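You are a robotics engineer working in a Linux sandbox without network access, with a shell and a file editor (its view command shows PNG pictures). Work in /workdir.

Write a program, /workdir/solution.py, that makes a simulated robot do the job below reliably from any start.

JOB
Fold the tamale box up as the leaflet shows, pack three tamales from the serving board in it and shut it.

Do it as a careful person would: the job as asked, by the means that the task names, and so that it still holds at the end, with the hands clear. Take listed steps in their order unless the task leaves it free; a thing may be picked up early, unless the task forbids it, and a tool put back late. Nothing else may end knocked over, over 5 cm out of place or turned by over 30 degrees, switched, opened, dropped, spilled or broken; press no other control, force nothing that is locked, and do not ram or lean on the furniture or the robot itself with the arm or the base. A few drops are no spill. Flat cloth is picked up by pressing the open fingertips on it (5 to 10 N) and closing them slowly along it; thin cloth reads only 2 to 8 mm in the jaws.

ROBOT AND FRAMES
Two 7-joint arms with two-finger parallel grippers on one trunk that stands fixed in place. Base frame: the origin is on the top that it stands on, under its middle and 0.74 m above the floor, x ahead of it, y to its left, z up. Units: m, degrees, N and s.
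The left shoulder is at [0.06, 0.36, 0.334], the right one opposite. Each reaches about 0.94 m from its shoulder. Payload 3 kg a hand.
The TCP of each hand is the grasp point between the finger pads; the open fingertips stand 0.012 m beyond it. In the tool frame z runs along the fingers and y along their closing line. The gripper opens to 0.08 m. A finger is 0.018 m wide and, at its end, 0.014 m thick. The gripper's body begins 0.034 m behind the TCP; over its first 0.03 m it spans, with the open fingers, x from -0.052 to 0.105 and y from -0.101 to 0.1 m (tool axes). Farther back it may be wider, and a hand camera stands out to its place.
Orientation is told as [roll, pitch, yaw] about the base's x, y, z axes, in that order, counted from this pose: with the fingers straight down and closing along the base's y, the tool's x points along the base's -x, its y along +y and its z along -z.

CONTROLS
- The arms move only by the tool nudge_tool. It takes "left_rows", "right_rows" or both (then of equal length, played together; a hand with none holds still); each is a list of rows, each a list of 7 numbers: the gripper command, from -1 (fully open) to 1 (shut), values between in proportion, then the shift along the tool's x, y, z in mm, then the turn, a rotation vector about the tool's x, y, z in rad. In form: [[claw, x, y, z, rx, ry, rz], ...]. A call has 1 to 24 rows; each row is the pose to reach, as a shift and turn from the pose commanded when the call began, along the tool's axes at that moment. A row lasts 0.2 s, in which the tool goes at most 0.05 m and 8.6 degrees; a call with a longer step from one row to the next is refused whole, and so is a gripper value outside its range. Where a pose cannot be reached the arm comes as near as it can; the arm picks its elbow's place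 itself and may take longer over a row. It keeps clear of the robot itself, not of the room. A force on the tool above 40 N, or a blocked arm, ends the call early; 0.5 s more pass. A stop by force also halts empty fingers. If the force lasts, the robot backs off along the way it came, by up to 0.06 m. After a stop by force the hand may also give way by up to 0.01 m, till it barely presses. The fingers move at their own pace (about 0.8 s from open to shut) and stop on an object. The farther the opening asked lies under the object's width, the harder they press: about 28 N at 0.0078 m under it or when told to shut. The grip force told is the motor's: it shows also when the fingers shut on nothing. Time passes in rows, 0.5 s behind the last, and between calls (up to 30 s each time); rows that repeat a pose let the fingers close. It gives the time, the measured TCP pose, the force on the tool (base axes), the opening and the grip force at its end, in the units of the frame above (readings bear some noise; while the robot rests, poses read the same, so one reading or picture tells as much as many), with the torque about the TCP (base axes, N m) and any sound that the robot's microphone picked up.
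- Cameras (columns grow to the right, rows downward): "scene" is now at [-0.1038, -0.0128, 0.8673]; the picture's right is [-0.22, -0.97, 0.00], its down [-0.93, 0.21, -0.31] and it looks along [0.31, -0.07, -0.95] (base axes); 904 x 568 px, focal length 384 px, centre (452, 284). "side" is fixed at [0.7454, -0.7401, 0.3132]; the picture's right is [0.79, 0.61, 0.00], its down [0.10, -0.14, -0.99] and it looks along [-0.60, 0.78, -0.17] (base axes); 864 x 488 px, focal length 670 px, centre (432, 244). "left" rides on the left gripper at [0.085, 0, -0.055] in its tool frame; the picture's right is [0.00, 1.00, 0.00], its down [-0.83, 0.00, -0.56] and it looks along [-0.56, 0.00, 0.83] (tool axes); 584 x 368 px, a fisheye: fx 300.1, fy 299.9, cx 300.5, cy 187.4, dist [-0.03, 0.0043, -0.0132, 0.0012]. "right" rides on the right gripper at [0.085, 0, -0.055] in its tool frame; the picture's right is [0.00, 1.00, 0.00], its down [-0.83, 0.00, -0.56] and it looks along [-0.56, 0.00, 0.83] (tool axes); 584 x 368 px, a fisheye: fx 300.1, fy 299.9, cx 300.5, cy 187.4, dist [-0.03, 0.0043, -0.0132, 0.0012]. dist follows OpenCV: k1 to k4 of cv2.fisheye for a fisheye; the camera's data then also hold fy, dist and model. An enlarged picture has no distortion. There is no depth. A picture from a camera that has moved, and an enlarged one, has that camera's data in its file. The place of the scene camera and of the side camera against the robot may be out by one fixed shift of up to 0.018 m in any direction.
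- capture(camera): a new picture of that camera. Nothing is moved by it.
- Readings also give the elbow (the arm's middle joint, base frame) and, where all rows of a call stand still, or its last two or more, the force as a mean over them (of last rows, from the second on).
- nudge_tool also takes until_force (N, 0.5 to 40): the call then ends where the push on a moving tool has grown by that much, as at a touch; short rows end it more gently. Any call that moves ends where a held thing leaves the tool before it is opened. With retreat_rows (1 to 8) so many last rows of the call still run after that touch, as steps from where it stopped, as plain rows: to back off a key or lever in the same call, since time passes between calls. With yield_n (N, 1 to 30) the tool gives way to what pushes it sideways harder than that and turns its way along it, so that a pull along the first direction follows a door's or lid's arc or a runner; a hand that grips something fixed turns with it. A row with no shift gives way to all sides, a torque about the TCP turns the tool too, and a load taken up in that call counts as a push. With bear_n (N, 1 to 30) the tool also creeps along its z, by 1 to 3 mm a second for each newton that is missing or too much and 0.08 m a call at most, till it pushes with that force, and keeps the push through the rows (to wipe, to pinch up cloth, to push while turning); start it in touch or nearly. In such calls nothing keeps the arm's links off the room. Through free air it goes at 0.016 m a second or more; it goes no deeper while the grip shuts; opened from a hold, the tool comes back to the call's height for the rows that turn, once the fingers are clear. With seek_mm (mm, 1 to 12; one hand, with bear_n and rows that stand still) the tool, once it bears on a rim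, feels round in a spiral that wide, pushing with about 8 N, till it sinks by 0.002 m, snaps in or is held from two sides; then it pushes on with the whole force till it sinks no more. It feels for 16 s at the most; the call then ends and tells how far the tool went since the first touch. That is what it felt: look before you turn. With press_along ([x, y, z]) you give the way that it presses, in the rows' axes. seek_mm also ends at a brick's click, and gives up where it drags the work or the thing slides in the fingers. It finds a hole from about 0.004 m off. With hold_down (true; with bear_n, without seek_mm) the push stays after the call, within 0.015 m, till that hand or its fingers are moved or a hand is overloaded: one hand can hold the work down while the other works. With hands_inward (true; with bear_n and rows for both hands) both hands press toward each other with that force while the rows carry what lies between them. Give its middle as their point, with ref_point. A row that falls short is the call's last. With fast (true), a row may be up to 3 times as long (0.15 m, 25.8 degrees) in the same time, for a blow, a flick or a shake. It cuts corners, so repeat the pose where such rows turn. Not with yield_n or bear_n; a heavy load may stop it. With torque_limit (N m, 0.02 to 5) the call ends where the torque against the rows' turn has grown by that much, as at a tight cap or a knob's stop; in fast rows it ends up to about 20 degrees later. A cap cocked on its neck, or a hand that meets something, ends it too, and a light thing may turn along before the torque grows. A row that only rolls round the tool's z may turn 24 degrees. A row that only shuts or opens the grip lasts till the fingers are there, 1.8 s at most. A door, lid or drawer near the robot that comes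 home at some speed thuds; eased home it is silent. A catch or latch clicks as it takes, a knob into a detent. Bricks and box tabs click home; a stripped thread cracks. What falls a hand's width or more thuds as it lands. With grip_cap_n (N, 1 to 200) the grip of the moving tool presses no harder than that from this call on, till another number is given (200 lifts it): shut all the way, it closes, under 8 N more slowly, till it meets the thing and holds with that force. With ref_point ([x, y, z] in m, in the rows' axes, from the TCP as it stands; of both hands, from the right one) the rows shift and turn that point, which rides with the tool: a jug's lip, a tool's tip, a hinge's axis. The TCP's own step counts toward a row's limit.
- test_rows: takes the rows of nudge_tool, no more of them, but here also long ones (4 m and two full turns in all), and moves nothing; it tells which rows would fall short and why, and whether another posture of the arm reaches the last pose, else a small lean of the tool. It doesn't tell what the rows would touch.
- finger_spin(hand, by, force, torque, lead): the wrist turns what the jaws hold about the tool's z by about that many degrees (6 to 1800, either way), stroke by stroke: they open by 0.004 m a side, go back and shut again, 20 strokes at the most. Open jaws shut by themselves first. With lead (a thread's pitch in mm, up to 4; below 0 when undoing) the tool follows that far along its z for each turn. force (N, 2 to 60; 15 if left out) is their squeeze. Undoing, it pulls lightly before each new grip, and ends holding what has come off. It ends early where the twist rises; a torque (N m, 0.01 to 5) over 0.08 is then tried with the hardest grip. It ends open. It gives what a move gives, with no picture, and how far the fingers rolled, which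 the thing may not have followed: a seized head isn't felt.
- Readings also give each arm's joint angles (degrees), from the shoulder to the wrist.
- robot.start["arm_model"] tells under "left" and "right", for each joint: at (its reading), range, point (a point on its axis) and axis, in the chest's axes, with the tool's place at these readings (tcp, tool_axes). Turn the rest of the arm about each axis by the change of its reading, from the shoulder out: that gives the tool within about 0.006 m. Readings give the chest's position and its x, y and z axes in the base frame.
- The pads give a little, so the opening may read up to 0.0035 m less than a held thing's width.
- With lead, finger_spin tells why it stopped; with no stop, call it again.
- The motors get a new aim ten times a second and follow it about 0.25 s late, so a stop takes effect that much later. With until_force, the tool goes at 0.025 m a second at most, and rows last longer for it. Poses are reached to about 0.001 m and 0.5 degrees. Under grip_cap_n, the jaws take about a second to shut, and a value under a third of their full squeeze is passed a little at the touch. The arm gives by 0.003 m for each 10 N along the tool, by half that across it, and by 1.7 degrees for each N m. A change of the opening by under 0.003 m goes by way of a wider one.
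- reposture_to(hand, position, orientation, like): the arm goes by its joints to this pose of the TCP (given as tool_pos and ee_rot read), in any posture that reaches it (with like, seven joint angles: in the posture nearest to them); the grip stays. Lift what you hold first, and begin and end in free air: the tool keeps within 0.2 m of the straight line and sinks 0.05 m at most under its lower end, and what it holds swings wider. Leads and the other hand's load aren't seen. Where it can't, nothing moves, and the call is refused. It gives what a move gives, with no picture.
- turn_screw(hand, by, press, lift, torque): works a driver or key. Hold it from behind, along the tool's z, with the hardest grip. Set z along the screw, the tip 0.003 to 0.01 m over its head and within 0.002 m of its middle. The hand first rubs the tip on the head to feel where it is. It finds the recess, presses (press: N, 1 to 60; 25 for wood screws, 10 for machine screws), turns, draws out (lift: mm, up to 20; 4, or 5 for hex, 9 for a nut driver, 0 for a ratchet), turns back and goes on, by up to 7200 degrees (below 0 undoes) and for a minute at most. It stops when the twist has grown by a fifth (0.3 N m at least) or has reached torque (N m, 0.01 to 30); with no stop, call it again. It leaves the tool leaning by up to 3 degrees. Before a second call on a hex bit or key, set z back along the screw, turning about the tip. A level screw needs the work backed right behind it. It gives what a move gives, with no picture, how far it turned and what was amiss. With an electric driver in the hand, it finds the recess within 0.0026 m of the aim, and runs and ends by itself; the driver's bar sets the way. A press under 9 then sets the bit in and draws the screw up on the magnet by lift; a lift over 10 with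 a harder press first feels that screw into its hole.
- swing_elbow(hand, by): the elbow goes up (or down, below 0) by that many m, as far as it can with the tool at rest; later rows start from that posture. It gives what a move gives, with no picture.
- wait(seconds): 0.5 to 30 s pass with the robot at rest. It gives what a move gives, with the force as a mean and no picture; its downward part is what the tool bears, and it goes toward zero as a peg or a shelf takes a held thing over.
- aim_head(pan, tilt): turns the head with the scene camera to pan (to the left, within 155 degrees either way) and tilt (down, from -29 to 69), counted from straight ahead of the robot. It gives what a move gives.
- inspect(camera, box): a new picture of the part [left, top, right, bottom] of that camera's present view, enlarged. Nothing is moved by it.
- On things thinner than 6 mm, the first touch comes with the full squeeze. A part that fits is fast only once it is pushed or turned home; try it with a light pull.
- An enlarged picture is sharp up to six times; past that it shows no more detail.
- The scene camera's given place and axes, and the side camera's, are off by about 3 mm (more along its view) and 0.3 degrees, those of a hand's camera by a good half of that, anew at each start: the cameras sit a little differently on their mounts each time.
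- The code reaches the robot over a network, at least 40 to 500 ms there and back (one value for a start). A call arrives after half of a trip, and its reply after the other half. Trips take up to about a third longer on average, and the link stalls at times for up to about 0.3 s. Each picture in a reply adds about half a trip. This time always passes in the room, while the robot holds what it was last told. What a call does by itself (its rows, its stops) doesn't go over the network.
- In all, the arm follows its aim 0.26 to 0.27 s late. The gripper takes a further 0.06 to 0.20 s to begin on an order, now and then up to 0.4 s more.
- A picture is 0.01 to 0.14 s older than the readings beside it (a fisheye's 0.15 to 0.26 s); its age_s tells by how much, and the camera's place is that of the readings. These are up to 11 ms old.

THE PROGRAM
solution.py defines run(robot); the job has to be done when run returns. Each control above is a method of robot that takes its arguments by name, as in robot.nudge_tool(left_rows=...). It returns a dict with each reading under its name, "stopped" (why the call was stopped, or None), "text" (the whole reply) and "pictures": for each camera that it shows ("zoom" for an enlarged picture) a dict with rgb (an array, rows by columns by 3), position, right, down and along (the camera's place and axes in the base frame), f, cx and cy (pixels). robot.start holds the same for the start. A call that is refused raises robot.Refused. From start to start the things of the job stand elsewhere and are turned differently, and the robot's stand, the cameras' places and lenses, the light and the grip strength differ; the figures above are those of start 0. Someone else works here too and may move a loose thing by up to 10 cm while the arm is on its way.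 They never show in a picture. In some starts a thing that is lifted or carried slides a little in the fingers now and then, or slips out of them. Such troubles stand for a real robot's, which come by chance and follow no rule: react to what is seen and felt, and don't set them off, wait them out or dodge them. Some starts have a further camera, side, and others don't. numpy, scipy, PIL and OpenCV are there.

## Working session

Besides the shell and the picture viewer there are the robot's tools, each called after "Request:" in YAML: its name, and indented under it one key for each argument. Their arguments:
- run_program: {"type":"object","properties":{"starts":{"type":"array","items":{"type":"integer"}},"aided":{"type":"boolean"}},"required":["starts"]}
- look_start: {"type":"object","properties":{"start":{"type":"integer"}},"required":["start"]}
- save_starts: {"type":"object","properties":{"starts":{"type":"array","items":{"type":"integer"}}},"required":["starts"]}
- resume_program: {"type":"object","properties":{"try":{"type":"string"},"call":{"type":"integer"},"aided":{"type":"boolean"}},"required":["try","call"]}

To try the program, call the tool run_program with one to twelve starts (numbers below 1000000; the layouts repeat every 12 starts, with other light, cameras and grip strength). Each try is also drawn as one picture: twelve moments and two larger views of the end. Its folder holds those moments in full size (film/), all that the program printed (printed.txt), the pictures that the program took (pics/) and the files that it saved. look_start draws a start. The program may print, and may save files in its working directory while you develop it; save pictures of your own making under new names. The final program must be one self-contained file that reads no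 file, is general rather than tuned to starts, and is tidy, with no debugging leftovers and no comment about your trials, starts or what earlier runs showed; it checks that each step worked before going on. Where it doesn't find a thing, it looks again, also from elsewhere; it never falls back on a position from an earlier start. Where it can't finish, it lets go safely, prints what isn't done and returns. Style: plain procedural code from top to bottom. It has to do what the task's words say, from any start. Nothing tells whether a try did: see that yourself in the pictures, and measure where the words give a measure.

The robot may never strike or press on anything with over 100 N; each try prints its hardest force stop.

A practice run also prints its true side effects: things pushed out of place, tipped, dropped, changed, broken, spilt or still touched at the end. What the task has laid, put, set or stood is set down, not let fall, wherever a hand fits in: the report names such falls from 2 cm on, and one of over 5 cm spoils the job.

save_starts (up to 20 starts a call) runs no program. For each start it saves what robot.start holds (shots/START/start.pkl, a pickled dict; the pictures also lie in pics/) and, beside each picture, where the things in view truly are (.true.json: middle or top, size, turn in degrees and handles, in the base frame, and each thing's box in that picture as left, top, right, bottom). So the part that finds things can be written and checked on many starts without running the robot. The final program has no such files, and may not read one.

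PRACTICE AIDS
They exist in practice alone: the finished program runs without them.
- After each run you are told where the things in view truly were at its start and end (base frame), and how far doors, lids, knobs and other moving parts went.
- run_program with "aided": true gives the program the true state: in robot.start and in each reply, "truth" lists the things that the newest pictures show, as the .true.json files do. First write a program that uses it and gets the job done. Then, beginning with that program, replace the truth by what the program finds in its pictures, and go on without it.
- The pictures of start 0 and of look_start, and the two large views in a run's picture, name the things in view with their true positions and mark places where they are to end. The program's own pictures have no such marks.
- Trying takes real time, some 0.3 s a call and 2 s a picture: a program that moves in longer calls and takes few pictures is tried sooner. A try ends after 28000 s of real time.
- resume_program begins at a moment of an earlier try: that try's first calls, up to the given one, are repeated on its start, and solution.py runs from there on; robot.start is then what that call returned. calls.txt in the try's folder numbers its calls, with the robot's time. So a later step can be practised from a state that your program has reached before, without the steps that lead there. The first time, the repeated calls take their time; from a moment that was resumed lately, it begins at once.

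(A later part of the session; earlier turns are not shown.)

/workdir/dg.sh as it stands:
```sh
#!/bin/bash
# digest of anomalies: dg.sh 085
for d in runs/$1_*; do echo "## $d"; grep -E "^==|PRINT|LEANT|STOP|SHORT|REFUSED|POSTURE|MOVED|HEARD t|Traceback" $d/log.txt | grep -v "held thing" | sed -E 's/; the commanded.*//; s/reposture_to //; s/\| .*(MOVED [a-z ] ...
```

Request:
run_program:
  starts: [157,158,164,165,161,166]
  aided: true

```text
start 157: the program ran to its end; ended at 948 s after 454 calls; force stops 1, the hardest at 40 N; side effects: none; picture: runs/107_start157/film.png
truly, at the start (base frame, m): tamale box middle [0.12, -0.138, 0.002], turned -177.0 degrees; tamale middle [0.228, 0.195, 0.022], turned -175.0 degrees; tamale box inside top [0.12, -0.14, 0.003], turned -177.0 degrees; tamale middle [0.064, 0.195, 0.022], turned 175.0 degrees; tamale middle [0.146, 0.195, 0.022], turned -180.0 degrees; box leaflet middle [0.461, -0.203, 0.133], turned -90.0 degrees; door lever middle [0.772, 0.612, 0.281], turned to -0.0 degrees (shut 0.0, open 40.0)
truly, at the end (base frame, m): tamale box middle [0.234, 0.048, 0.002], turned 180.0 degrees; tamale middle [0.291, 0.044, 0.013], turned 178.0 degrees; tamale box inside top [0.234, 0.047, 0.003], turned 180.0 degrees; tamale middle [0.177, 0.048, 0.013], turned 178.0 degrees; tamale middle [0.235, 0.046, 0.013], turned 178.0 degrees; tamale box wall top middle [0.235, 0.119, 0.055], turned to 82.1 degrees (shut 90.0, open 0.0); tamale box left front ear middle [0.292, 0.119, 0.028], turned to 89.6 degrees (shut 90.0, open 0.0); tamale box front wall middle [0.235, 0.123, 0.028], turned to 89.5 degrees (shut 90.0, open 0.0); box leaflet middle [0.461, -0.203, 0.133], turned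 -90.0 degrees; tamale box inner wall middle [0.234, 0.115, 0.029], turned to 97.0 degrees (shut 90.0, open 0.0); tamale box lid flap middle [0.234, 0.111, 0.031], turned to 86.8 degrees (shut 90.0, open 0.0); tamale box left lid wing middle [0.315, 0.044, 0.034], turned to 93.1 degrees (shut 90.0, open 0.0); tamale box left side middle [0.321, 0.048, 0.028], turned to 89.4 degrees (shut 90.0, open 0.0); tamale box right front ear middle [0.177, 0.12, 0.028], turned to 89.6 degrees (shut 90.0, open 0.0); tamale box lid middle [0.234, 0.041, 0.054], turned to 93.0 degrees (shut 90.0, open 0.0); serving board middle [0.146, 0.195, 0.006], turned -90.0 degrees
truly, parts that move: door lever turns from 0 (shut) to 40 (open) degrees: -0 at the start, -0 to -0 on the way, -0 at the end; tamale box left lid wing turns from 90 (shut) to 0 (open) degrees: 0 at the start, 0 to 172 on the way, 93.1 at the end; tamale box left back ear turns from 90 (shut) to 0 (open) degrees: 0 at the start, 0 to 169.9 on the way, 89.6 at the end; tamale box left front ear turns from 90 (shut) to 0 (open) degrees: -0 at the start, -0 to 132.3 on the way, 89.6 at the end; tamale box inner wall turns from 90 (shut) to 0 (open) degrees: -0 at the start, -7.2 to 107.8 on the way, 97 at the end; tamale box wall top turns from 90 (shut) to 0 (open) degrees: -0 at the start, -0 to 98.2 on the way, 82.1 at the end; tamale box front wall turns from 90 (shut) to 0 (open) degrees: -0 at the start, -0.5 to 90.6 on the way, 89.5 at the end; tamale box left side turns from 90 (shut) to 0 (open) degrees: -0 at the start, -0 to 113.7 on the way, 89.4 at the end
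[919] (moved) shut the box
[948] The box is folded, packed with three tamales and shut.

start 158: the program ran to its end; ended at 1058 s after 463 calls; force stops 3, the hardest at 42 N; side effects: none; picture: runs/107_start158/film.png
truly, at the start (base frame, m): tamale box middle [0.138, -0.144, 0.002], turned 171.0 degrees; tamale middle [0.178, 0.195, 0.022], turned -175.0 degrees; tamale box inside top [0.137, -0.145, 0.003], turned 171.0 degrees; tamale middle [0.014, 0.195, 0.022], turned 175.0 degrees; tamale middle [0.096, 0.195, 0.022], turned -180.0 degrees; box leaflet middle [0.411, -0.19, 0.133], turned -90.0 degrees; tamale box left front ear middle [0.265, -0.063, 0.002], turned to -0.0 degrees (shut 90.0, open 0.0); tamale box left side middle [0.249, -0.161, 0.002], turned to -0.0 degrees (shut 90.0, open 0.0)
truly, at the end (base frame, m): tamale box middle [0.234, 0.049, 0.002], turned 180.0 degrees; tamale middle [0.289, 0.046, 0.013], turned 180.0 degrees; tamale box inside top [0.234, 0.048, 0.003], turned 180.0 degrees; tamale middle [0.182, 0.049, 0.013], turned 179.0 degrees; tamale middle [0.236, 0.05, 0.013], turned 180.0 degrees; tamale box wall top middle [0.235, 0.12, 0.055], turned to 81.5 degrees (shut 90.0, open 0.0); tamale box left front ear middle [0.292, 0.12, 0.028], turned to 89.6 degrees (shut 90.0, open 0.0); tamale box front wall middle [0.235, 0.124, 0.028], turned to 89.5 degrees (shut 90.0, open 0.0); box leaflet middle [0.457, -0.19, 0.133], turned -90.0 degrees; tamale box inner wall middle [0.235, 0.117, 0.029], turned to 97.6 degrees (shut 90.0, open 0.0); tamale box lid flap middle [0.235, 0.112, 0.03], turned to 87.1 degrees (shut 90.0, open 0.0); tamale box left lid wing middle [0.315, 0.045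, 0.033], turned to 95.5 degrees (shut 90.0, open 0.0); tamale box left side middle [0.321, 0.049, 0.028], turned to 89.4 degrees (shut 90.0, open 0.0); tamale box lid middle [0.234, 0.043, 0.053], turned to 92.7 degrees (shut 90.0, open 0.0); tamale box right front ear middle [0.177, 0.12, 0.028], turned to 89.6 degrees (shut 90.0, open 0.0); tamale box left back ear middle [0.292, -0.022, 0.028], turned to 89.5 degrees (shut 90.0, open 0.0)
truly, parts that move: tamale box left front ear turns from 90 (shut) to 0 (open) degrees: -0 at the start, -0 to 128.2 on the way, 89.6 at the end; tamale box left side turns from 90 (shut) to 0 (open) degrees: -0 at the start, -0 to 112 on the way, 89.4 at the end; tamale box left lid wing turns from 90 (shut) to 0 (open) degrees: 0 at the start, -0.5 to 172 on the way, 95.5 at the end; tamale box left back ear turns from 90 (shut) to 0 (open) degrees: 0 at the start, 0 to 171.6 on the way, 89.5 at the end; door lever turns from 0 (shut) to 40 (open) degrees: -0 at the start, -0 to -0 on the way, -0 at the end; tamale box inner wall turns from 90 (shut) to 0 (open) degrees: -0 at the start, -4.2 to 107.2 on the way, 97.6 at the end; tamale box wall top turns from 90 (shut) to 0 (open) degrees: -0 at the start, -0.1 to 97.8 on the way, 81.5 at the end; tamale box front wall turns from 90 (shut) to 0 (open) degrees: -0 at the start, -0.1 to 91.3 on the way, 89.5 at the end
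[1026] (moved) shut the box
[1058] The box is folded, packed with three tamales and shut.

start 164: the program ran to its end; ended at 1026 s after 442 calls; force stops 1, the hardest at 48 N; side effects: none; picture: runs/107_start164/film.png
truly, at the start (base frame, m): tamale box middle [0.192, -0.109, 0.002], turned -172.0 degrees; tamale middle [0.228, 0.195, 0.022], turned -175.0 degrees; tamale box inside top [0.192, -0.111, 0.003], turned -172.0 degrees; tamale middle [0.146, 0.195, 0.022], turned -180.0 degrees; tamale middle [0.064, 0.195, 0.022], turned 175.0 degrees; box leaflet middle [0.49, -0.182, 0.133], turned -80.0 degrees; tamale box left side middle [0.304, -0.094, 0.002], turned to -0.0 degrees (shut 90.0, open 0.0)
truly, at the end (base frame, m): tamale box middle [0.23, 0.048, 0.002], turned 179.0 degrees; tamale middle [0.287, 0.046, 0.013], turned 179.0 degrees; tamale box inside top [0.23, 0.046, 0.003], turned 179.0 degrees; tamale middle [0.175, 0.048, 0.013], turned 179.0 degrees; tamale middle [0.231, 0.048, 0.013], turned 180.0 degrees; tamale box left front ear middle [0.288, 0.118, 0.028], turned to 89.6 degrees (shut 90.0, open 0.0); tamale box wall top middle [0.231, 0.119, 0.055], turned to 84.9 degrees (shut 90.0, open 0.0); tamale box front wall middle [0.231, 0.122, 0.028], turned to 89.5 degrees (shut 90.0, open 0.0); tamale box inner wall middle [0.231, 0.115, 0.029], turned to 94.3 degrees (shut 90.0, open 0.0); tamale box lid flap middle [0.231, 0.111, 0.028], turned to 86.2 degrees (shut 90.0, open 0.0); box leaflet middle [0.49, -0.182, 0.133], turned -80.0 degrees; tamale box left side middle [0.317, 0.047, 0.028], turned to 89.5 degrees (shut 90.0, open 0.0); tamale box left lid wing middle [0.31, 0.043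, 0.032], turned to 94.7 degrees (shut 90.0, open 0.0); tamale box right front ear middle [0.173, 0.12, 0.028], turned to 89.6 degrees (shut 90.0, open 0.0); tamale box lid middle [0.23, 0.041, 0.052], turned to 93.7 degrees (shut 90.0, open 0.0); serving board middle [0.146, 0.195, 0.006], turned -90.0 degrees
truly, parts that move: tamale box left side turns from 90 (shut) to 0 (open) degrees: -0 at the start, -0 to 115.4 on the way, 89.5 at the end; tamale box left lid wing turns from 90 (shut) to 0 (open) degrees: 0 at the start, 0 to 172 on the way, 94.7 at the end; tamale box lid flap turns from 90 (shut) to 0 (open) degrees: 0 at the start, -0.7 to 112.4 on the way, 86.2 at the end; tamale box left back ear turns from 90 (shut) to 0 (open) degrees: 0 at the start, 0 to 172 on the way, 89.9 at the end; tamale box lid turns from 90 (shut) to 0 (open) degrees: 0 at the start, -2.6 to 93.7 on the way, 93.7 at the end; tamale box left front ear turns from 90 (shut) to 0 (open) degrees: -0 at the start, -0 to 128.7 on the way, 89.6 at the end; tamale box inner wall turns from 90 (shut) to 0 (open) degrees: -0 at the start, -6.3 to 105.6 on the way, 94.3 at the end; tamale box wall top turns from 90 (shut) to 0 (open) degrees: -0 at the start, -0 to 97.8 on the way, 84.9 at the end
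[993] (moved) shut the box
[1026] The box is folded, packed with three tamales and shut.

start 165: the program ran to its end; ended at 996 s after 485 calls; force stops 2, the hardest at 40 N; side effects: none; picture: runs/107_start165/film.png
truly, at the start (base frame, m): tamale box middle [0.168, -0.154, 0.002], turned 154.0 degrees; tamale middle [0.064, 0.195, 0.022], turned 175.0 degrees; tamale box inside top [0.167, -0.156, 0.003], turned 154.0 degrees; tamale middle [0.228, 0.195, 0.022], turned -175.0 degrees; tamale middle [0.146, 0.195, 0.022], turned -180.0 degrees; box leaflet middle [0.446, -0.17, 0.133], turned -90.0 degrees; tamale box left front ear middle [0.313, -0.113, 0.002], turned to -0.0 degrees (shut 90.0, open 0.0); door lever middle [0.772, 0.612, 0.281], turned to -0.0 degrees (shut 0.0, open 40.0); tamale box left side middle [0.27, -0.204, 0.002], turned to -0.0 degrees (shut 90.0, open 0.0); tamale box left back ear middle [0.226, -0.294, 0.002], turned to 0.0 degrees (shut 90.0, open 0.0); tamale box inner wall middle [0.238, -0.01, 0.002], turned to -0.0 degrees (shut 90.0, open 0.0); tamale box wall top middle [0.225, -0.037, 0.002], turned to -0.0 degrees (shut 90.0, open 0.0); tamale box front wall middle [0.212, -0.064, 0.002], turned to -0.0 degrees (shut 90.0, open 0.0)
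truly, at the end (base frame, m): tamale box middle [0.238, 0.05, 0.002], turned -179.0 degrees; tamale middle [0.292, 0.051, 0.013], turned -179.0 degrees; tamale box inside top [0.238, 0.049, 0.003], turned -179.0 degrees; tamale middle [0.186, 0.047, 0.013], turned -177.0 degrees; tamale middle [0.239, 0.052, 0.013], turned -179.0 degrees; tamale box wall top middle [0.237, 0.121, 0.055], turned to 88.6 degrees (shut 90.0, open 0.0); tamale box left front ear middle [0.295, 0.122, 0.028], turned to 89.6 degrees (shut 90.0, open 0.0); tamale box front wall middle [0.237, 0.125, 0.028], turned to 89.5 degrees (shut 90.0, open 0.0); tamale box lid flap middle [0.237, 0.113, 0.032], turned to 87.1 degrees (shut 90.0, open 0.0); tamale box inner wall middle [0.237, 0.117, 0.029], turned to 90.6 degrees (shut 90.0, open 0.0); box leaflet middle [0.467, -0.17, 0.133], turned -90.0 degrees; tamale box left lid wing middle [0.319, 0.047, 0.034], turned to 93.9 degrees (shut 90.0, open 0.0); tamale box left side middle [0.325, 0.051, 0.028], turned to 89.4 degrees (shut 90.0, open 0.0); tamale box lid middle [0.238, 0.043, 0.054], turned to 92.6 degrees (shut 90.0, open 0.0); tamale box right front ear middle [0.18, 0.12, 0.028], turned to 89.6 degrees (shut 90.0, open 0.0); serving board middle [0.146, 0.195, 0.006], turned -90.0 degrees
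truly, parts that move: tamale box left front ear turns from 90 (shut) to 0 (open) degrees: -0 at the start, -0 to 127.4 on the way, 89.6 at the end; door lever turns from 0 (shut) to 40 (open) degrees: -0 at the start, -0 to -0 on the way, -0 at the end; tamale box left side turns from 90 (shut) to 0 (open) degrees: -0 at the start, -0 to 115.4 on the way, 89.4 at the end; tamale box left back ear turns from 90 (shut) to 0 (open) degrees: 0 at the start, 0 to 171.3 on the way, 89.5 at the end; tamale box inner wall turns from 90 (shut) to 0 (open) degrees: -0 at the start, -7.2 to 108.2 on the way, 90.6 at the end; tamale box wall top turns from 90 (shut) to 0 (open) degrees: -0 at the start, -0 to 97.7 on the way, 88.6 at the end; tamale box front wall turns from 90 (shut) to 0 (open) degrees: -0 at the start, -0.1 to 90.6 on the way, 89.5 at the end; tamale box right front ear turns from 90 (shut) to 0 (open) degrees: -0 at the start, -35.7 to 118.5 on the way, 89.6 at the end
[859] Trying to pack three tamales: the tamale slipped out of the fingers.
[968] (moved) shut the box
[996] The box is folded, packed with three tamales and shut.

start 161: the program ran to its end; ended at 972 s after 464 calls; force stops 3, the hardest at 40 N; side effects: none; picture: runs/107_start161/film.png
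truly, at the start (base frame, m): tamale box middle [0.189, -0.141, 0.002], turned -176.0 degrees; tamale middle [0.146, 0.195, 0.022], turned -180.0 degrees; tamale box inside top [0.189, -0.143, 0.003], turned -176.0 degrees; tamale middle [0.064, 0.195, 0.022], turned 175.0 degrees; tamale middle [0.228, 0.195, 0.022], turned -175.0 degrees; box leaflet middle [0.451, -0.234, 0.133], turned -87.0 degrees; door lever middle [0.772, 0.612, 0.281], turned to -0.0 degrees (shut 0.0, open 40.0); tamale box left back ear middle [0.309, -0.233, 0.002], turned to 0.0 degrees (shut 90.0, open 0.0); tamale box left side middle [0.302, -0.133, 0.002], turned to -0.0 degrees (shut 90.0, open 0.0); tamale box left lid wing middle [0.305, -0.333, 0.002], turned to 0.0 degrees (shut 90.0, open 0.0); tamale box left front ear middle [0.294, -0.033, 0.002], turned to -0.0 degrees (shut 90.0, open 0.0); tamale box back wall middle [0.196, -0.242, 0.002], turned to -0.0 degrees (shut 90.0, open 0.0)
truly, at the end (base frame, m): tamale box middle [0.238, 0.048, 0.002], turned 179.0 degrees; tamale middle [0.299, 0.046, 0.013], turned 179.0 degrees; tamale box inside top [0.238, 0.046, 0.003], turned 179.0 degrees; tamale middle [0.186, 0.051, 0.013], turned 178.0 degrees; tamale middle [0.242, 0.047, 0.013], turned 179.0 degrees; tamale box wall top middle [0.239, 0.119, 0.055], turned to 82.9 degrees (shut 90.0, open 0.0); tamale box left front ear middle [0.296, 0.118, 0.028], turned to 89.6 degrees (shut 90.0, open 0.0); tamale box front wall middle [0.239, 0.122, 0.028], turned to 89.5 degrees (shut 90.0, open 0.0); tamale box inner wall middle [0.239, 0.115, 0.029], turned to 96.2 degrees (shut 90.0, open 0.0); tamale box lid flap middle [0.239, 0.111, 0.03], turned to 87.2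 degrees (shut 90.0, open 0.0); box leaflet middle [0.476, -0.234, 0.133], turned -87.0 degrees; tamale box left lid wing middle [0.319, 0.043, 0.033], turned to 92.0 degrees (shut 90.0, open 0.0); tamale box left side middle [0.325, 0.047, 0.028], turned to 89.4 degrees (shut 90.0, open 0.0); tamale box lid middle [0.238, 0.041, 0.054], turned to 92.7 degrees (shut 90.0, open 0.0); serving board middle [0.146, 0.195, 0.006], turned -90.0 degrees; tamale box left back ear middle [0.294, -0.024, 0.028], turned to 90.0 degrees (shut 90.0, open 0.0)
truly, parts that move: door lever turns from 0 (shut) to 40 (open) degrees: -0 at the start, -0 to -0 on the way, -0 at the end; tamale box left back ear turns from 90 (shut) to 0 (open) degrees: 0 at the start, 0 to 172 on the way, 90 at the end; tamale box left side turns from 90 (shut) to 0 (open) degrees: -0 at the start, -0 to 112.9 on the way, 89.4 at the end; tamale box left lid wing turns from 90 (shut) to 0 (open) degrees: 0 at the start, 0 to 172 on the way, 92 at the end; tamale box left front ear turns from 90 (shut) to 0 (open) degrees: -0 at the start, -0 to 127.3 on the way, 89.6 at the end; tamale box back wall turns from 90 (shut) to 0 (open) degrees: -0 at the start, -3.6 to 90.5 on the way, 88.1 at the end; tamale box lid flap turns from 90 (shut) to 0 (open) degrees: 0 at the start, -1 to 116.5 on the way, 87.2 at the end; tamale box lid turns from 90 (shut) to 0 (open) degrees: 0 at the start, -2.2 to 92.7 on the way, 92.7 at the end
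[942] (moved) shut the box
[971] The box is folded, packed with three tamales and shut.

start 166: the program ran to its end; ended at 1028 s after 452 calls; force stops 2, the hardest at 40 N; side effects: none; picture: runs/107_start166/film.png
truly, at the start (base frame, m): tamale box middle [0.199, 0.117, 0.002], turned 9.0 degrees; tamale middle [0.072, -0.195, 0.022], turned 5.0 degrees; tamale box inside top [0.198, 0.118, 0.003], turned 9.0 degrees; tamale middle [0.154, -0.195, 0.022], turned 0.0 degrees; tamale middle [0.236, -0.195, 0.022], turned -5.0 degrees; tamale box right side middle [0.311, 0.134, 0.002], turned to -0.0 degrees (shut 90.0, open 0.0); tamale box right front ear middle [0.326, 0.035, 0.002], turned to -0.0 degrees (shut 90.0, open 0.0); tamale box right back ear middle [0.295, 0.233, 0.002], turned to 0.0 degrees (shut 90.0, open 0.0); serving board middle [0.154, -0.195, 0.006], turned 90.0 degrees
truly, at the end (base frame, m): tamale box middle [0.234, -0.046, 0.002], turned 0.0 degrees; tamale middle [0.289, -0.048, 0.013], turned 0.0 degrees; tamale box inside top [0.234, -0.044, 0.003], turned 0.0 degrees; tamale middle [0.179, -0.046, 0.013], turned 1.0 degrees; tamale middle [0.235, -0.048, 0.013], turned 3.0 degrees; tamale box wall top middle [0.234, -0.117, 0.055], turned to 82.9 degrees (shut 90.0, open 0.0); tamale box right front ear middle [0.292, -0.117, 0.028], turned to 89.6 degrees (shut 90.0, open 0.0); tamale box front wall middle [0.234, -0.12, 0.028], turned to 89.5 degrees (shut 90.0, open 0.0); tamale box inner wall middle [0.234, -0.113, 0.029], turned to 96.3 degrees (shut 90.0, open 0.0); tamale box lid flap middle [0.234, -0.109, 0.029], turned to 86.2 degrees (shut 90.0, open 0.0); tamale box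 right side middle [0.321, -0.046, 0.028], turned to 89.5 degrees (shut 90.0, open 0.0); tamale box right lid wing middle [0.315, -0.041, 0.033], turned to 94.2 degrees (shut 90.0, open 0.0); tamale box left front ear middle [0.177, -0.117, 0.028], turned to 89.6 degrees (shut 90.0, open 0.0); tamale box lid middle [0.234, -0.039, 0.053], turned to 93.7 degrees (shut 90.0, open 0.0); serving board middle [0.154, -0.195, 0.006], turned 90.0 degrees; tamale box right back ear middle [0.291, 0.025, 0.028], turned to 89.7 degrees (shut 90.0, open 0.0)
truly, parts that move: tamale box right side turns from 90 (shut) to 0 (open) degrees: -0 at the start, -0 to 115.1 on the way, 89.5 at the end; tamale box right front ear turns from 90 (shut) to 0 (open) degrees: -0 at the start, -0 to 129.7 on the way, 89.6 at the end; tamale box right back ear turns from 90 (shut) to 0 (open) degrees: 0 at the start, 0 to 171.9 on the way, 89.7 at the end; tamale box right lid wing turns from 90 (shut) to 0 (open) degrees: 0 at the start, 0 to 172 on the way, 94.2 at the end; tamale box inner wall turns from 90 (shut) to 0 (open) degrees: -0 at the start, -7.5 to 107.9 on the way, 96.3 at the end; tamale box wall top turns from 90 (shut) to 0 (open) degrees: -0 at the start, -0 to 97.8 on the way, 82.9 at the end; tamale box front wall turns from 90 (shut) to 0 (open) degrees: -0 at the start, -0.1 to 90.6 on the way, 89.5 at the end; tamale box left front ear turns from 90 (shut) to 0 (open) degrees: -0 at the start, -32.5 to 124.7 on the way, 89.6 at the end
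[996] (moved) shut the box
[1028] The box is folded, packed with three tamales and shut.
```

```bash
cd /workdir && ./dg.sh 107 | cut -c1-220 | head -80; grep -h "LEANT\|NEWKEY" runs/107_*/log.txt | cut -c1-300 | sort | uniq -c | head -20
```

```text
## runs/107_start157
== roll the front over t=396.4
   STOP in row 2 (right hand): the force on the tool passed its limit at 40 N (the readings are from after the
== raise the back wall t=453.1
   REFUSED it found no way there; nothing moved
== shut the box t=880.4
  PRINT (moved) shut the box
  PRINT The box is folded, packed with three tamales and shut.
## runs/107_start158
  push_leaflet:812 t=39 F=219,16,21 f=-2,0,3 w=80.1 MOVED box leaflet [35.0 -1.0 0.0]
== raise the far wall t=80.8
   STOP in row 9 (right hand): the force on the tool passed its limit at 40 N (the readings are from after the
== fold the front ears in t=362.7
  hold_for_front:1301 t=425 L=86,48,24 f=0,-0,0 w=2.9 MOVED box leaflet [4.0 1.0 0.0]
  bear:892 t=427 L=87,47,20 f=0,0,7 w=2.9 MOVED box leaflet [2.0 0.0 0.0]
  bear:892 t=430 L=86,47,16 f=-1,0,8 w=2.9 MOVED box leaflet [2.0 0.0 0.0]
== crease the front t=433.4
   STOP in row 6 (left hand): the force on the tool passed its limit at 40 N (the readings are from after the 
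== roll the front over t=475.3
  roll_front:1362 t=482 F=-14,-175,50 f=0,-0,0 w=0.0 MOVED box leaflet [2.0 0.0 0.0]
   STOP in row 6 (left hand): the force on the tool passed its limit at 42 N (the readings are from after the 
== shut the box t=985.1
  PRINT (moved) shut the box
  PRINT The box is folded, packed with three tamales and shut.
## runs/107_start161
  push_leaflet:812 t=35 F=183,111,19 f=-1,0,3 w=79.8 MOVED box leaflet [25.0 0.0 0.0]
== raise the far wall t=73.6
   STOP in row 8 (right hand): the force on the tool passed its limit at 40 N (the readings are from after the
   STOP in row 5 (right hand): the force on the tool passed its limit at 40 N (the readings are from after the
   STOP in row 10 (right hand): the force on the tool passed its limit at 40 N (the readings are from after th
== shut the box t=905.0
  PRINT (moved) shut the box
  PRINT The box is folded, packed with three tamales and shut.
## runs/107_start164
== roll the front over t=431.1
   STOP in row 4 (left hand): the force on the tool passed its limit at 48 N (the readings are from after the 
== shut the box t=950.9
  PRINT (moved) shut the box
  PRINT The box is folded, packed with three tamales and shut.
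## runs/107_start165
  push_leaflet:812 t=34 F=190,-76,19 f=-2,1,3 w=80.1 MOVED box leaflet [21.0 0.0 0.0]
== raise the far wall t=71.7
   STOP in row 8 (right hand): the force on the tool passed its limit at 40 N (the readings are from after the
   STOP in row 4 (right hand): the force on the tool passed its limit at 40 N (the readings are from after the
== pack three tamales t=785.8
  PRINT Trying to pack three tamales: the tamale slipped out of the fingers.
== shut the box t=930.8
  PRINT (moved) shut the box
  PRINT The box is folded, packed with three tamales and shut.
## runs/107_start166
== raise the near wall t=136.6
   STOP in row 5 (right hand): the force on the tool passed its limit at 40 N (the readings are from after the
   STOP in row 3 (right hand): the force on the tool passed its limit at 40 N (the readings are from after the
== shut the box t=954.8
  PRINT (moved) shut the box
  PRINT The box is folded, packed with three tamales and shut.
      1    NEWKEY 2.52 times; it has an f, cx and cy of its own
      1    NEWKEY 2.58 times; it has an f, cx and cy of its own
      1    NEWKEY 2.64 times; it has an f, cx and cy of its own
      1    NEWKEY 2.67 times; it has an f, cx and cy of its own
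      1    NEWKEY 2.96 times; it has an f, cx and cy of its own
      1    NEWKEY 3.32 times; it has an f, cx and cy of its own
      6    NEWKEY chest axes: [[1.0, 0.0, 0.0], [0.0, 1.0, 0.0], [0.0, 0.0, 1.0]]
      1    NEWKEY chest position: [-0.0, 0.0001, 0.334]
      1    NEWKEY chest position: [-0.0001, -0.0, 0.334]
      1    NEWKEY chest position: [-0.0001, 0.0, 0.3342]
      1    NEWKEY chest position: [-0.0002, 0.0001, 0.3341]
      1    NEWKEY chest position: [-0.0002, 0.0002, 0.3339]
      1    NEWKEY chest position: [0.0001, -0.0001, 0.3339]
      1    NEWKEY head pan, tilt: [-11.3, 70.0]
      1    NEWKEY head pan, tilt: [-5.0, 62.5]
      1    NEWKEY head pan, tilt: [-8.4, 71.8]
      1    NEWKEY head pan, tilt: [1.5, 71.7]
      1    NEWKEY head pan, tilt: [10.2, 71.6]
      1    NEWKEY head pan, tilt: [2.5, 63.2]
      6    NEWKEY heard: click, click
```

```bash
cd /workdir && grep -n "MOVED\|^==" runs/107_start158/log.txt | cut -c1-200 | head -120; wc -l p/*
```

```text
39:push_leaflet:812 t=39 F=219,16,21 f=-2,0,3 w=80.1 | MOVED box leaflet [35.0 -1.0 0.0] box=138,144,9
56:== raise the far wall t=80.8
97:== crease the far wall t=161.0
110:== raise the near wall t=193.2
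137:== fold the far back ear in t=258.1
164:== fold the near back ear in t=321.4
182:== fold the front ears in t=362.7
204:hold_for_front:1301 t=425 L=86,48,24 f=0,-0,0 w=2.9 | F=89 MOVED box leaflet [4.0 1.0 0.0] box=226,132,16 tilt=1
205:bear:892 t=427 L=87,47,20 f=0,0,7 w=2.9 | MOVED box leaflet [2.0 0.0 0.0] box=227,132,16
207:bear:892 t=430 L=86,47,16 f=-1,0,8 w=2.9 | MOVED box leaflet [2.0 0.0 0.0] box=227,132,16
211:== crease the front t=433.4
223:== raise the front t=458.6
229:== roll the front over t=475.3
230:roll_front:1362 t=482 F=-14,-175,50 f=0,-0,0 w=0.0 | front=33 MOVED box leaflet [2.0 0.0 0.0] box=225,133,16 up=4 tilt=3
255:== raise the back wall t=539.1
290:== fold the flap t=608.4
310:== raise the back wall again t=643.0
329:== fold the near wing t=682.2
365:== fold the far wing t=777.4
394:== pack three tamales t=843.4
477:== shut the box t=985.1
  289 p/a_motion.py
  372 p/b_vision.py
  186 p/c_track.py
  350 p/d_handle.py
  492 p/e_steps.py
  108 p/z_spy.py
 1797 total
```

```bash
cd /workdir && grep -h "LEANT\|NEWKEY" runs/107_*/log.txt | grep -v "chest\|head pan\|times; it" | cut -c1-300 | sort | uniq -c | head -20; cat p/a_motion.py
```

```text
      6    NEWKEY heard: click, click
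      1    NEWKEY left joints allow a turn about the tool's z of: [200.0, -120.0]
      1    NEWKEY left joints allow a turn about the tool's z of: [210.0, -110.0]
      1    NEWKEY left joints allow a turn about the tool's z of: [210.0, -130.0]
      1    NEWKEY left joints allow a turn about the tool's z of: [230.0, -100.0]
      1    NEWKEY left joints allow a turn about the tool's z of: [230.0, -190.0]
      1    NEWKEY left joints allow a turn about the tool's z of: [260.0, -120.0]
      6    NEWKEY left_ee_rot: [0.0, 0.0, 0.0]
      1    NEWKEY left_elbow: [0.0174, 0.3419, 0.6542]
      1    NEWKEY left_elbow: [0.0319, 0.3538, 0.6597]
      1    NEWKEY left_elbow: [0.0645, 0.3561, 0.6595]
      1    NEWKEY left_elbow: [0.1076, 0.3627, 0.6572]
      1    NEWKEY left_elbow: [0.1472, 0.3515, 0.6482]
      1    NEWKEY left_elbow: [0.1834, 0.3242, 0.6325]
      1    NEWKEY left_ft_torque: [-0.01, 0.01, 0.05]
      1    NEWKEY left_ft_torque: [0.0, 0.03, 0.0]
      1    NEWKEY left_ft_torque: [0.02, -0.01, 0.0]
      1    NEWKEY left_ft_torque: [0.02, 0.01, 0.0]
      1    NEWKEY left_ft_torque: [0.03, 0.0, -0.04]
      1    NEWKEY left_ft_torque: [0.03, 0.01, -0.02]
"""Folds the mailer box, packs three tamales in it and shuts it.

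Lengths are in mm, angles in degrees. The work frame is the base frame, mirrored if need be so that the
blank's lid points to +y. Hand 'L' is the one on the lid's side, hand 'F' the one on the front wall's side.
The box frame has its origin under the middle of the box's floor, y toward the lid and x toward the far wall.
With the back wall raised the box can also rest on its lid: the floor is then tipped up out of that frame.
A pose is a pair (place of the TCP, tool axes); in a path it may have a gripper command as a third item.
"""
import itertools
import re
from contextlib import suppress
from types import SimpleNamespace

import cv2
import numpy as np
from scipy.optimize import least_squares
from scipy.spatial.transform import Rotation

X, Y, Z = np.eye(3)
DOWN = np.diag([-1.0, 1.0, -1.0])
OPEN, SHUT = -1.0, 1.0
POSE = ('x', 'y', 'yaw', 'up', 'pitch')
ASIDE = {'L': (335, 190, 270, -20, 15), 'F': (335, -230, 190, 30, 12)}
FARTHER_ASIDE = 420, 290, 330, -40, 10
F_SHOULDER = 60, -360

# poses of the box at which both arms can reach the work
NEAR_WALL_PLACE = 213, 134, 10
EARS_PLACE = 185, 77, 0
FRONT_PLACE = 227, 132, 16
LIFTING_PLACE = 190, -10, 2
LID_PLACE = 350, -285, 20, 80
WINGS_PLACE = 176, -30, -3
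PACKING_PLACE = 245, -42, -2
OVER_BOARD = 80
# with its fingertips at this height a hand passes over the leaflet and under the wall shelf
UNDER_SHELF = 293
# beyond this x a hand at the far wing would push on the leaflet
FAR_WING_LIMIT = 326

# angles of the back wall and the lid at which the two can come to rest
LID_STATES = (30, 0), (35, 40), (35, 80), (87, 48), (88, 92)

S = SimpleNamespace()


class Trouble(Exception):
    """A step went wrong and may be tried again."""


class Unfinished(Exception):
    """The job cannot go on."""


# ---------------------------------------------------------------- geometry

def rot(axis, degrees):
    return Rotation.from_rotvec(np.asarray(axis, float) * np.radians(degrees)).as_matrix()


def cs(degrees):
    return np.cos(np.radians(degrees)), np.sin(np.radians(degrees))


def unit(v):
    return v / np.maximum(np.linalg.norm(v, axis=-1, keepdims=True), 1e-9)


def dot(a, b):
    return np.sum(a * b, axis=-1)


def shares(count):
    return np.arange(1, count + 1) / count


def claw(width):
    return float(np.clip(1 - width / 40, -1, 1))


def box_frame(box):
    return rot(Z, box['yaw']) @ rot(X, box['pitch']), np.array([box['x'], box['y'], box['up']])


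def box_pose():
    return np.array([S.box[key] for key in POSE])


def place(values):
    """Notes the box's pose; height and pitch are zero unless given."""
    S.box.update(zip(POSE, (*values, 0, 0)))


def pose(x, y, z, yaw=0, lean_x=0, lean_y=0):
    """The pose with the fingertips at a point and the wrist leaning toward +x and +y."""
    R = rot(Y, lean_x) @ rot(X, -lean_y) @ rot(Z, yaw) @ DOWN
    return np.array([x, y, z]) - 12 * R[:, 2], R


def at(*args):
    """As pose, in the box frame."""
    p, R = pose(*args)
    B, origin = box_frame(S.box)
    return B @ p + origin, B @ R


def against(point, normals, *hand):
    """The pose whose shut, rounded fingertips touch the planes through a point of the box frame."""
    R = pose(0, 0, 0, *hand)[1]
    point = np.array(point, float)
    for normal in normals:
        v = -R.T @ normal
        point = point + normal * (5.5 * abs(v[0]) + 14 * abs(v[1]) - 3.5 * v[2] + 3.5 * np.hypot(v[0], v[2]))
    return at(*point, *hand)


def shifted(p, x=0, y=0, z=0):
    return p[0] + rot(Z, S.box['yaw']) @ [x, y, z], p[1]


def tip(p):
    """Where the fingertips of a pose are in the box frame."""
    B, origin = box_frame(S.box)
    return B.T @ (p[0] + 12 * p[1][:, 2] - origin)


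# ---------------------------------------------------------------- readings and moves

def set_mirror(sign):
    S.mirror = sign
    S.M = np.diag([1.0, sign, 1.0])
    S.arm = dict(zip('LF', ('left', 'right')[::sign]))
    S.aim = {hand: measured(hand) for hand in 'LF'}
    S.grip = {hand: claw(opening(hand)) for hand in 'LF'}


def reading(hand, name):
    return S.last[f'{S.arm[hand]}_{name}']


def opening(hand):
    return 1000 * reading(hand, 'opening')


def measured(hand):
    R = Rotation.from_euler('xyz', reading(hand, 'ee_rot'), degrees=True).as_matrix()
    return 1000 * S.M @ reading(hand, 'tool_pos'), S.M @ R @ DOWN @ S.M


def force(hand):
    """The force on a tool, along the box's axes."""
    value = S.last.get(f'{S.arm[hand]}_mean force', reading(hand, 'wrist_force'))
    return rot(Z, -S.box['yaw']) @ S.M @ value


def turn_between(a, b):
    return Rotation.from_matrix(a[1].T @ b[1]).as_rotvec()


def cut_rows(paths, step, turn):
    """Paths of equal length cut into rows, each {hand: (place, axes, gripper command)}."""
    rows = []
    now = {hand: (*S.aim[hand], S.grip[hand]) for hand in paths}
    for goals in zip(*paths.values()):
        goals = {hand: (*goal, now[hand][2])[:3] for hand, goal in zip(paths, goals)}
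        ways = {hand: (goals[hand][0] - now[hand][0], turn_between(now[hand], goals[hand])) for hand in paths}
        count = max(max(np.linalg.norm(d) / step, np.degrees(np.linalg.norm(w)) / turn) for d, w in ways.values())
        for t in shares(max(1, int(np.ceil(count - 1e-6)))):
            rows.append({hand: (now[hand][0] + t * d, now[hand][1] @ Rotation.from_rotvec(t * w).as_matrix(),
                                goals[hand][2]) for hand, (d, w) in ways.items()})
        now = goals
    return rows


def tool_row(base, goal):
    shift = S.M @ base[1].T @ (goal[0] - base[0])
    return [float(v) for v in (goal[2], *shift, *(S.mirror * S.M @ turn_between(base, goal)))]


def play(rows, **options):
    """Plays rows. After a stop it returns those that are left."""
    for part in np.array_split(np.arange(len(rows)), -(-len(rows) // 24)):
        tables = {f'{S.arm[hand]}_rows': [tool_row(S.aim[hand], rows[i][hand]) for i in part] for hand in rows[0]}
        S.last = S.robot.nudge_tool(**tables, **options)
        S.clicks += S.last.get('heard', '').count('click')
        if S.last['stopped']:
            where = re.search(r'row (\d+)', S.last['stopped'])
            done = min(int(where.group(1)), len(part)) if where else len(part)
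            left = rows[part[0] + max(0, done - (1 if 'held thing' in S.last['stopped'] else 3)):]
            S.aim = {hand: measured(hand) for hand in 'LF'}
            S.grip.update({hand: goal[2] for hand, goal in left[0].items()})
            return left
        for hand, (p, R, grip) in rows[part[-1]].items():
            short = any('out of reach' in key and key.startswith(S.arm[hand]) for key in S.last)
            S.aim[hand] = measured(hand) if short else (p, R)
            S.grip[hand] = grip
            if np.linalg.norm(S.aim[hand][0] - p) > 15:
                raise Trouble('a pose is out of reach')
    return []


def move(step=40, turn=8, settle=0, may_stop=False, L=None, F=None, **options):
    """Moves one hand or both along paths, by at most step and turn a row. After a stop it goes on slowly."""
    paths = {hand: path for hand, path in (('L', L), ('F', F)) if path}
    before = {hand: (*S.aim[hand], S.grip[hand]) for hand in 'LF'}
    rows = cut_rows(paths, step, turn)
    rows += rows[-1:] * settle
    patience = 12
    while True:
        rows = play(rows, **options)
        if S.hold and opening(S.hold['hand']) < (1 if S.hold['thing'] == 'box' else 28):
            thing, S.hold = S.hold['thing'], None
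            raise Trouble(f'the {thing} slipped out of the fingers')
        if not rows or may_stop or 'until_force' in options:
            return
        harmless = 'held thing' in S.last['stopped']
        patience -= 1 if harmless else 3 if step <= 10 else 6
        if patience <= 0:
            raise Trouble('a hand is blocked')
        rows = [{**before, **row} for row in rows]
        start = cut_rows({hand: [rows[0][hand]] for hand in 'LF'}, *((step, turn) if harmless else (2, 2)))
        rows = start + rows[1:] + rows[-1:]


def move_one(hand, path, **options):
    move(**{hand: path}, **options)


def grip(hand, command, settle=0, **options):
    move_one(hand, [(*S.aim[hand], command)], settle=settle, **options)


def chain(hand, angles):
    """Tool place, tool axes and a point on each joint's axis at these joint angles."""
    model = S.robot.start['arm_model']['left' if hand == 'L' else 'right']
    R, t, joints = np.eye(3), np.array([0, 0, 334.0]), []
    for point, axis, change in zip(1000 * np.array(model['point']), model['axis'], angles - np.array(model['at'])):
        joints.append(R @ point + t)
        R = R @ rot(unit(np.array(axis)), change)
        t = joints[-1] - R @ point
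    return 1000 * R @ model['tcp'] + t, R @ np.array(model['tool_axes']).T, joints


def joints_for(hand, goal, elbow):
    """Joint angles for a pose, with the elbow swung away from the mast by the angle given."""
    side = 1 if hand == 'L' else -1
    p, R = goal[:2]

    def miss(angles):
        a, B, joints = chain(hand, angles)
        line, arm = unit(joints[5] - joints[1]), joints[3] - joints[1]
        swing = np.degrees(np.arctan2(side * arm @ np.cross(Z, line), arm @ (Z - line * line[2])))
        return np.r_[a - p, 200 * Rotation.from_matrix(B @ R.T).as_rotvec(), swing - elbow]

    azimuth = np.degrees(np.arctan2(360 - side * p[1], p[0] - 60))
    yaw = (side * np.degrees(np.arctan2(-R[1, 0], -R[0, 0])) + 250) % 360 - 250
    guess = [azimuth - 2 * elbow, 15 + abs(elbow) / 2, 2 * elbow, 150, -elbow, 30, azimuth + yaw + elbow]
    q = least_squares(miss, guess, xtol=1e-5, max_nfev=60).x
    twin = np.r_[q[0] % 360 - 180, -q[1], q[2] % 360 - 180, q[3:]]
    return min(q, twin, key=lambda v: (np.abs(v[[0, 2]]).max() > 162, v[1] < 0))


def go(hand, goal, elbow):
    """Goes through free air to a pose in a chosen posture, by rows first where the joints' way is refused."""
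    p, R = goal[:2]
    request = dict(hand=S.arm[hand], position=list(S.M @ p / 1000), like=list(joints_for(hand, goal, elbow)),
                   orientation=list(Rotation.from_matrix(S.M @ R @ S.M @ DOWN).as_euler('xyz', degrees=True)))
    for _ in range(2):
        try:
            S.last = S.robot.reposture_to(**request)
        except S.robot.Refused:
            move_one(hand, [(p, R)], step=25, turn=6, settle=1)
            continue
        if S.last['stopped']:
            S.aim = {h: measured(h) for h in 'LF'}
            raise Trouble('an arm met something on its way')
        S.aim[hand] = p, R
        return


def aside(hand):
    go(hand, pose(*ASIDE[hand]), 30)


def lift(hand, height):
    """Lifts a hand, gently at first."""
    move_one(hand, [shifted(S.aim[hand], z=z) for z in (2.5, 5, 7.5, 10, 14, 20, height)], step=20)
```

```bash
cd /workdir && cat p/c_track.py
```

```text
# ---------------------------------------------------------------- keeping track of the box

def measure(views, guess, creases=(), off=15, **spread):
    """The box near a guess with the named creases at the angles seen, and the share of its outline confirmed."""
    def refined(box, *free):
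        return fit(views, box, dict(x=5, y=5, yaw=2, **spread, **dict.fromkeys(free, 3)), spans=(6, 3, 2, 2))

    box = fit(views, guess, dict(x=off, y=off, yaw=off / 3, **spread), spans=(off - 1, 0.6 * off, 5, 3))[0]
    for crease in creases:
        found = [refined(choice, crease) for choice in (box, scan(views, box, **{crease: np.arange(-20, 131, 3)}))]
        kept, scanned = (share + evidence(views, choice, crease) / 200 for choice, share in found)
        box = found[int(scanned > kept + 0.01)][0]
    return refined(box, *creases)


def confirmed(views, box):
    """The share of a box's outline that the views confirm."""
    return fit(views, box, dict(x=0.5), spans=(3,))[1]


def find_box(views, creases=(), reach=120, turn=30):
    """As measure, searching round about in the first view if the box is not plainly where it was."""
    def near(guess):
        return measure(views, guess, creases, **(dict(floor=6) if guess['floor'] else {}))

    guesses, bend = [S.box], S.box['back'] - S.box['floor']
    if 'lid' in creases:
        guesses = [{**S.box, 'back': back, 'lid': lid} for back, lid in LID_STATES]
    elif 15 < bend < 60:
        guesses = [{**S.box, 'floor': 0, 'back': bend}, {**S.box, 'floor': -bend, 'back': 0}]
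    found = [near(guess) for guess in guesses]
    if max(share for _, share in found) < 0.7:
        found += [near(search(views[0], guess, reach, turn)) for guess in guesses]
    return max(found, key=lambda result: result[1])


def follow_slip(*creases):
    """Measures the held box, and how it now lies in the fingers."""
    if S.box['up'] < 20:
        box = measure([close_look(), look('F')], S.box, creases, 4)[0]
        return S.box.update({crease: box[crease] for crease in creases})
    views, hold, wanted = [close_look(), look('L'), look('F')], S.hold, box_pose()
    guesses = [{**S.box, 'up': S.box['up'] - drop, 'pitch': S.box['pitch'] - droop}
               for drop, droop in ((0, 0), (10, 6), (10, -6), (20, 12), (26, 0))]
    found = [measure(views, guess, creases, up=10, pitch=8) for guess in guesses]
    box, share = max(found, key=lambda result: result[1])
    if share < 0.3:
        raise Trouble('the box does not lie in the fingers as it should')
    S.box.update({crease: box[crease] for crease in creases})
    if abs(box['pitch'] - S.box['pitch']) > 3.5 or abs(box['up'] - S.box['up']) > 6:
        hold['lean_y'] += box['pitch'] - S.box['pitch']
        S.box = box
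        _, hold['y'], height = tip(S.aim[hold['hand']])
        hold['r'] = min(height - 1.5, 52)
        carry(wanted)
    if hold['r'] > 42:
        raise Trouble('the box has slid to the tips of the fingers')


def locate(*creases):
    """Finds the box and the angles of the creases named. If it is not seen, it looks again from elsewhere."""
    if S.hold:
        return follow_slip(*creases)
    box, share = find_box([close_look()], creases)
    if share < 0.5:
        clear_hands()
        box, share = find_box([look('S')], creases, 220, 45)
        box, share = measure([close_look(box_frame(box)[1])], box, creases)
    if share < 0.5:
        move(F=[pose(300, -60, 330, 90)], settle=1)
        box, share = find_box([look('F'), look('S')], creases, 220, 45)
        aside('F')
    if share < 0.4:
        raise Unfinished('the box is not to be seen')
    S.box = box


def has_moved(hand):
    """Looks once more from a hand that is about to touch the box, and notes the new place if it has moved."""
    views = [close_look(), look(hand)]
    box, share = find_box(views)
    if share < max(0.5, confirmed(views, S.box) + 0.2) or is_near(box['x'], box['y'], box['yaw'], 4, 2.5):
        return False
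    S.box = box
    return True


def confirm_place(hand):
    if has_moved(hand):
        raise Trouble('the box is no longer where it was')


def is_near(x, y, yaw, distance, angle):
    return np.hypot(S.box['x'] - x, S.box['y'] - y) < distance and abs(S.box['yaw'] - yaw) < angle


def confirm_near(x, y, yaw):
    if not is_near(x, y, yaw, 20, 8):
        raise Trouble('the box is no longer where it was put')


def find_blank():
    """Finds the flat blank with the scene camera, and sets the work frame by the way that it lies."""
    for pan in (None, 30, -30):
        if pan:
            S.last = S.robot.aim_head(pan=pan, tilt=69)
        set_mirror(1)
        S.scene = look('S')
        box = search(S.scene, {**dict.fromkeys((*POSE, *PANELS), 0.0), 'x': 200}, 280, 180)
        if abs(box['yaw']) > 90:
            set_mirror(-1)
            S.scene = make_view('S', S.scene.data)
            box.update(y=-box['y'], yaw=(360 - box['yaw']) % 360 - 180)
        S.box = box
        S.box, share = measure([close_look()], box)
        if share > 0.5:
            return
    raise Unfinished('the blank is not to be seen')


def look_around():
    """Views of the table from the scene camera and from four places of the hands."""
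    views = [close_look(), look('L')]
    for goal in (pose(300, -150, 320, 90), pose(330, 20, 320, 170)):
        move(F=[goal], settle=1)
        views.append(look('F'))
    move(F=[pose(330, -260, 300, 30)])
    move(L=[pose(360, 60, 340, -170)], settle=1)
    views.append(look('L'))
    move(L=[pose(470, 380, 340, -60)], settle=1)
    return views


def calibrate(views):
    """Learns from views of the blank how the cameras sit. It tells whether all views agree."""
    seen = find_box(views[:1])[0]
    box = fit(views[1:], seen, dict(x=30, y=30, yaw=5), spans=(25, 18, 12, 8, 5, 3))[0]
    S.seats['S'][:2] += [box['x'] - seen['x'], box['y'] - seen['y']]
    correct(views[0])
    S.box = fit(views, box, dict(x=20, y=20, yaw=5), spans=(6, 4, 3, 2, 2, 2), cameras='SLF')[0]
    return all(confirmed([view], S.box) > 0.5 for view in (views[0], views[3], views[4]))


def push_leaflet(x, y, yaw, distance):
    def finger(ahead, z):
        p, R = pose(ahead, 0, z, 0, -20)
        return rot(Z, yaw) @ p + [x, y, 0], rot(Z, yaw) @ R, OPEN

    move(F=[pose(300, 40, 260, 60), finger(-30, 110), finger(-20, 18)], step=25, settle=1)
    move(F=[finger(distance - 1, 18)], step=4, settle=2)
    move(F=[finger(distance - 25, 22), finger(distance - 40, 110), pose(300, 40, 240, 20)], step=25)
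    move(F=[pose(330, -260, 300, 30)])


def survey():
    """Finds the blank, calibrates the cameras on it, and pushes the leaflet back a little if it is in the way."""
    move(**{hand: [pose(*S.aim[hand][0][:2], UNDER_SHELF)] for hand in 'LF'}, step=20)
    move(**{hand: [pose(470, 380 * side, z, -60 * side) for z in (UNDER_SHELF, 340)]
            for hand, side in zip('LF', (1, -1))}, settle=1)
    find_blank()
    first = None
    for _ in range(5):
        S.seats = {camera: np.zeros(6) for camera in 'SLF'}
        views = look_around()
        if not calibrate(views):
            continue
        leaflet = find_leaflet(views[:4])
        if not leaflet:
            break
        x, y, yaw = leaflet
        first = first or x
        foot = min(x - (end - y) * np.tan(np.radians(yaw)) for end in (60, 260))
        distance = min(41 - (x - first), 372 - foot)
        if distance < 12:
            break
        push_leaflet(x, y, yaw, distance)
    else:
        raise Unfinished('the views of the table do not agree')
    move(L=[pose(330, 20, 300, -20), pose(280, 0, 130, -20)])
    go('L', pose(280, 20, 130, -20, 10), 25)
    aside('L')
    move(F=[pose(250, -60, 200, 20), pose(170, 70, 100, 20)])
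    go('F', pose(170, 70, 100, 20), 20)
    locate()
```

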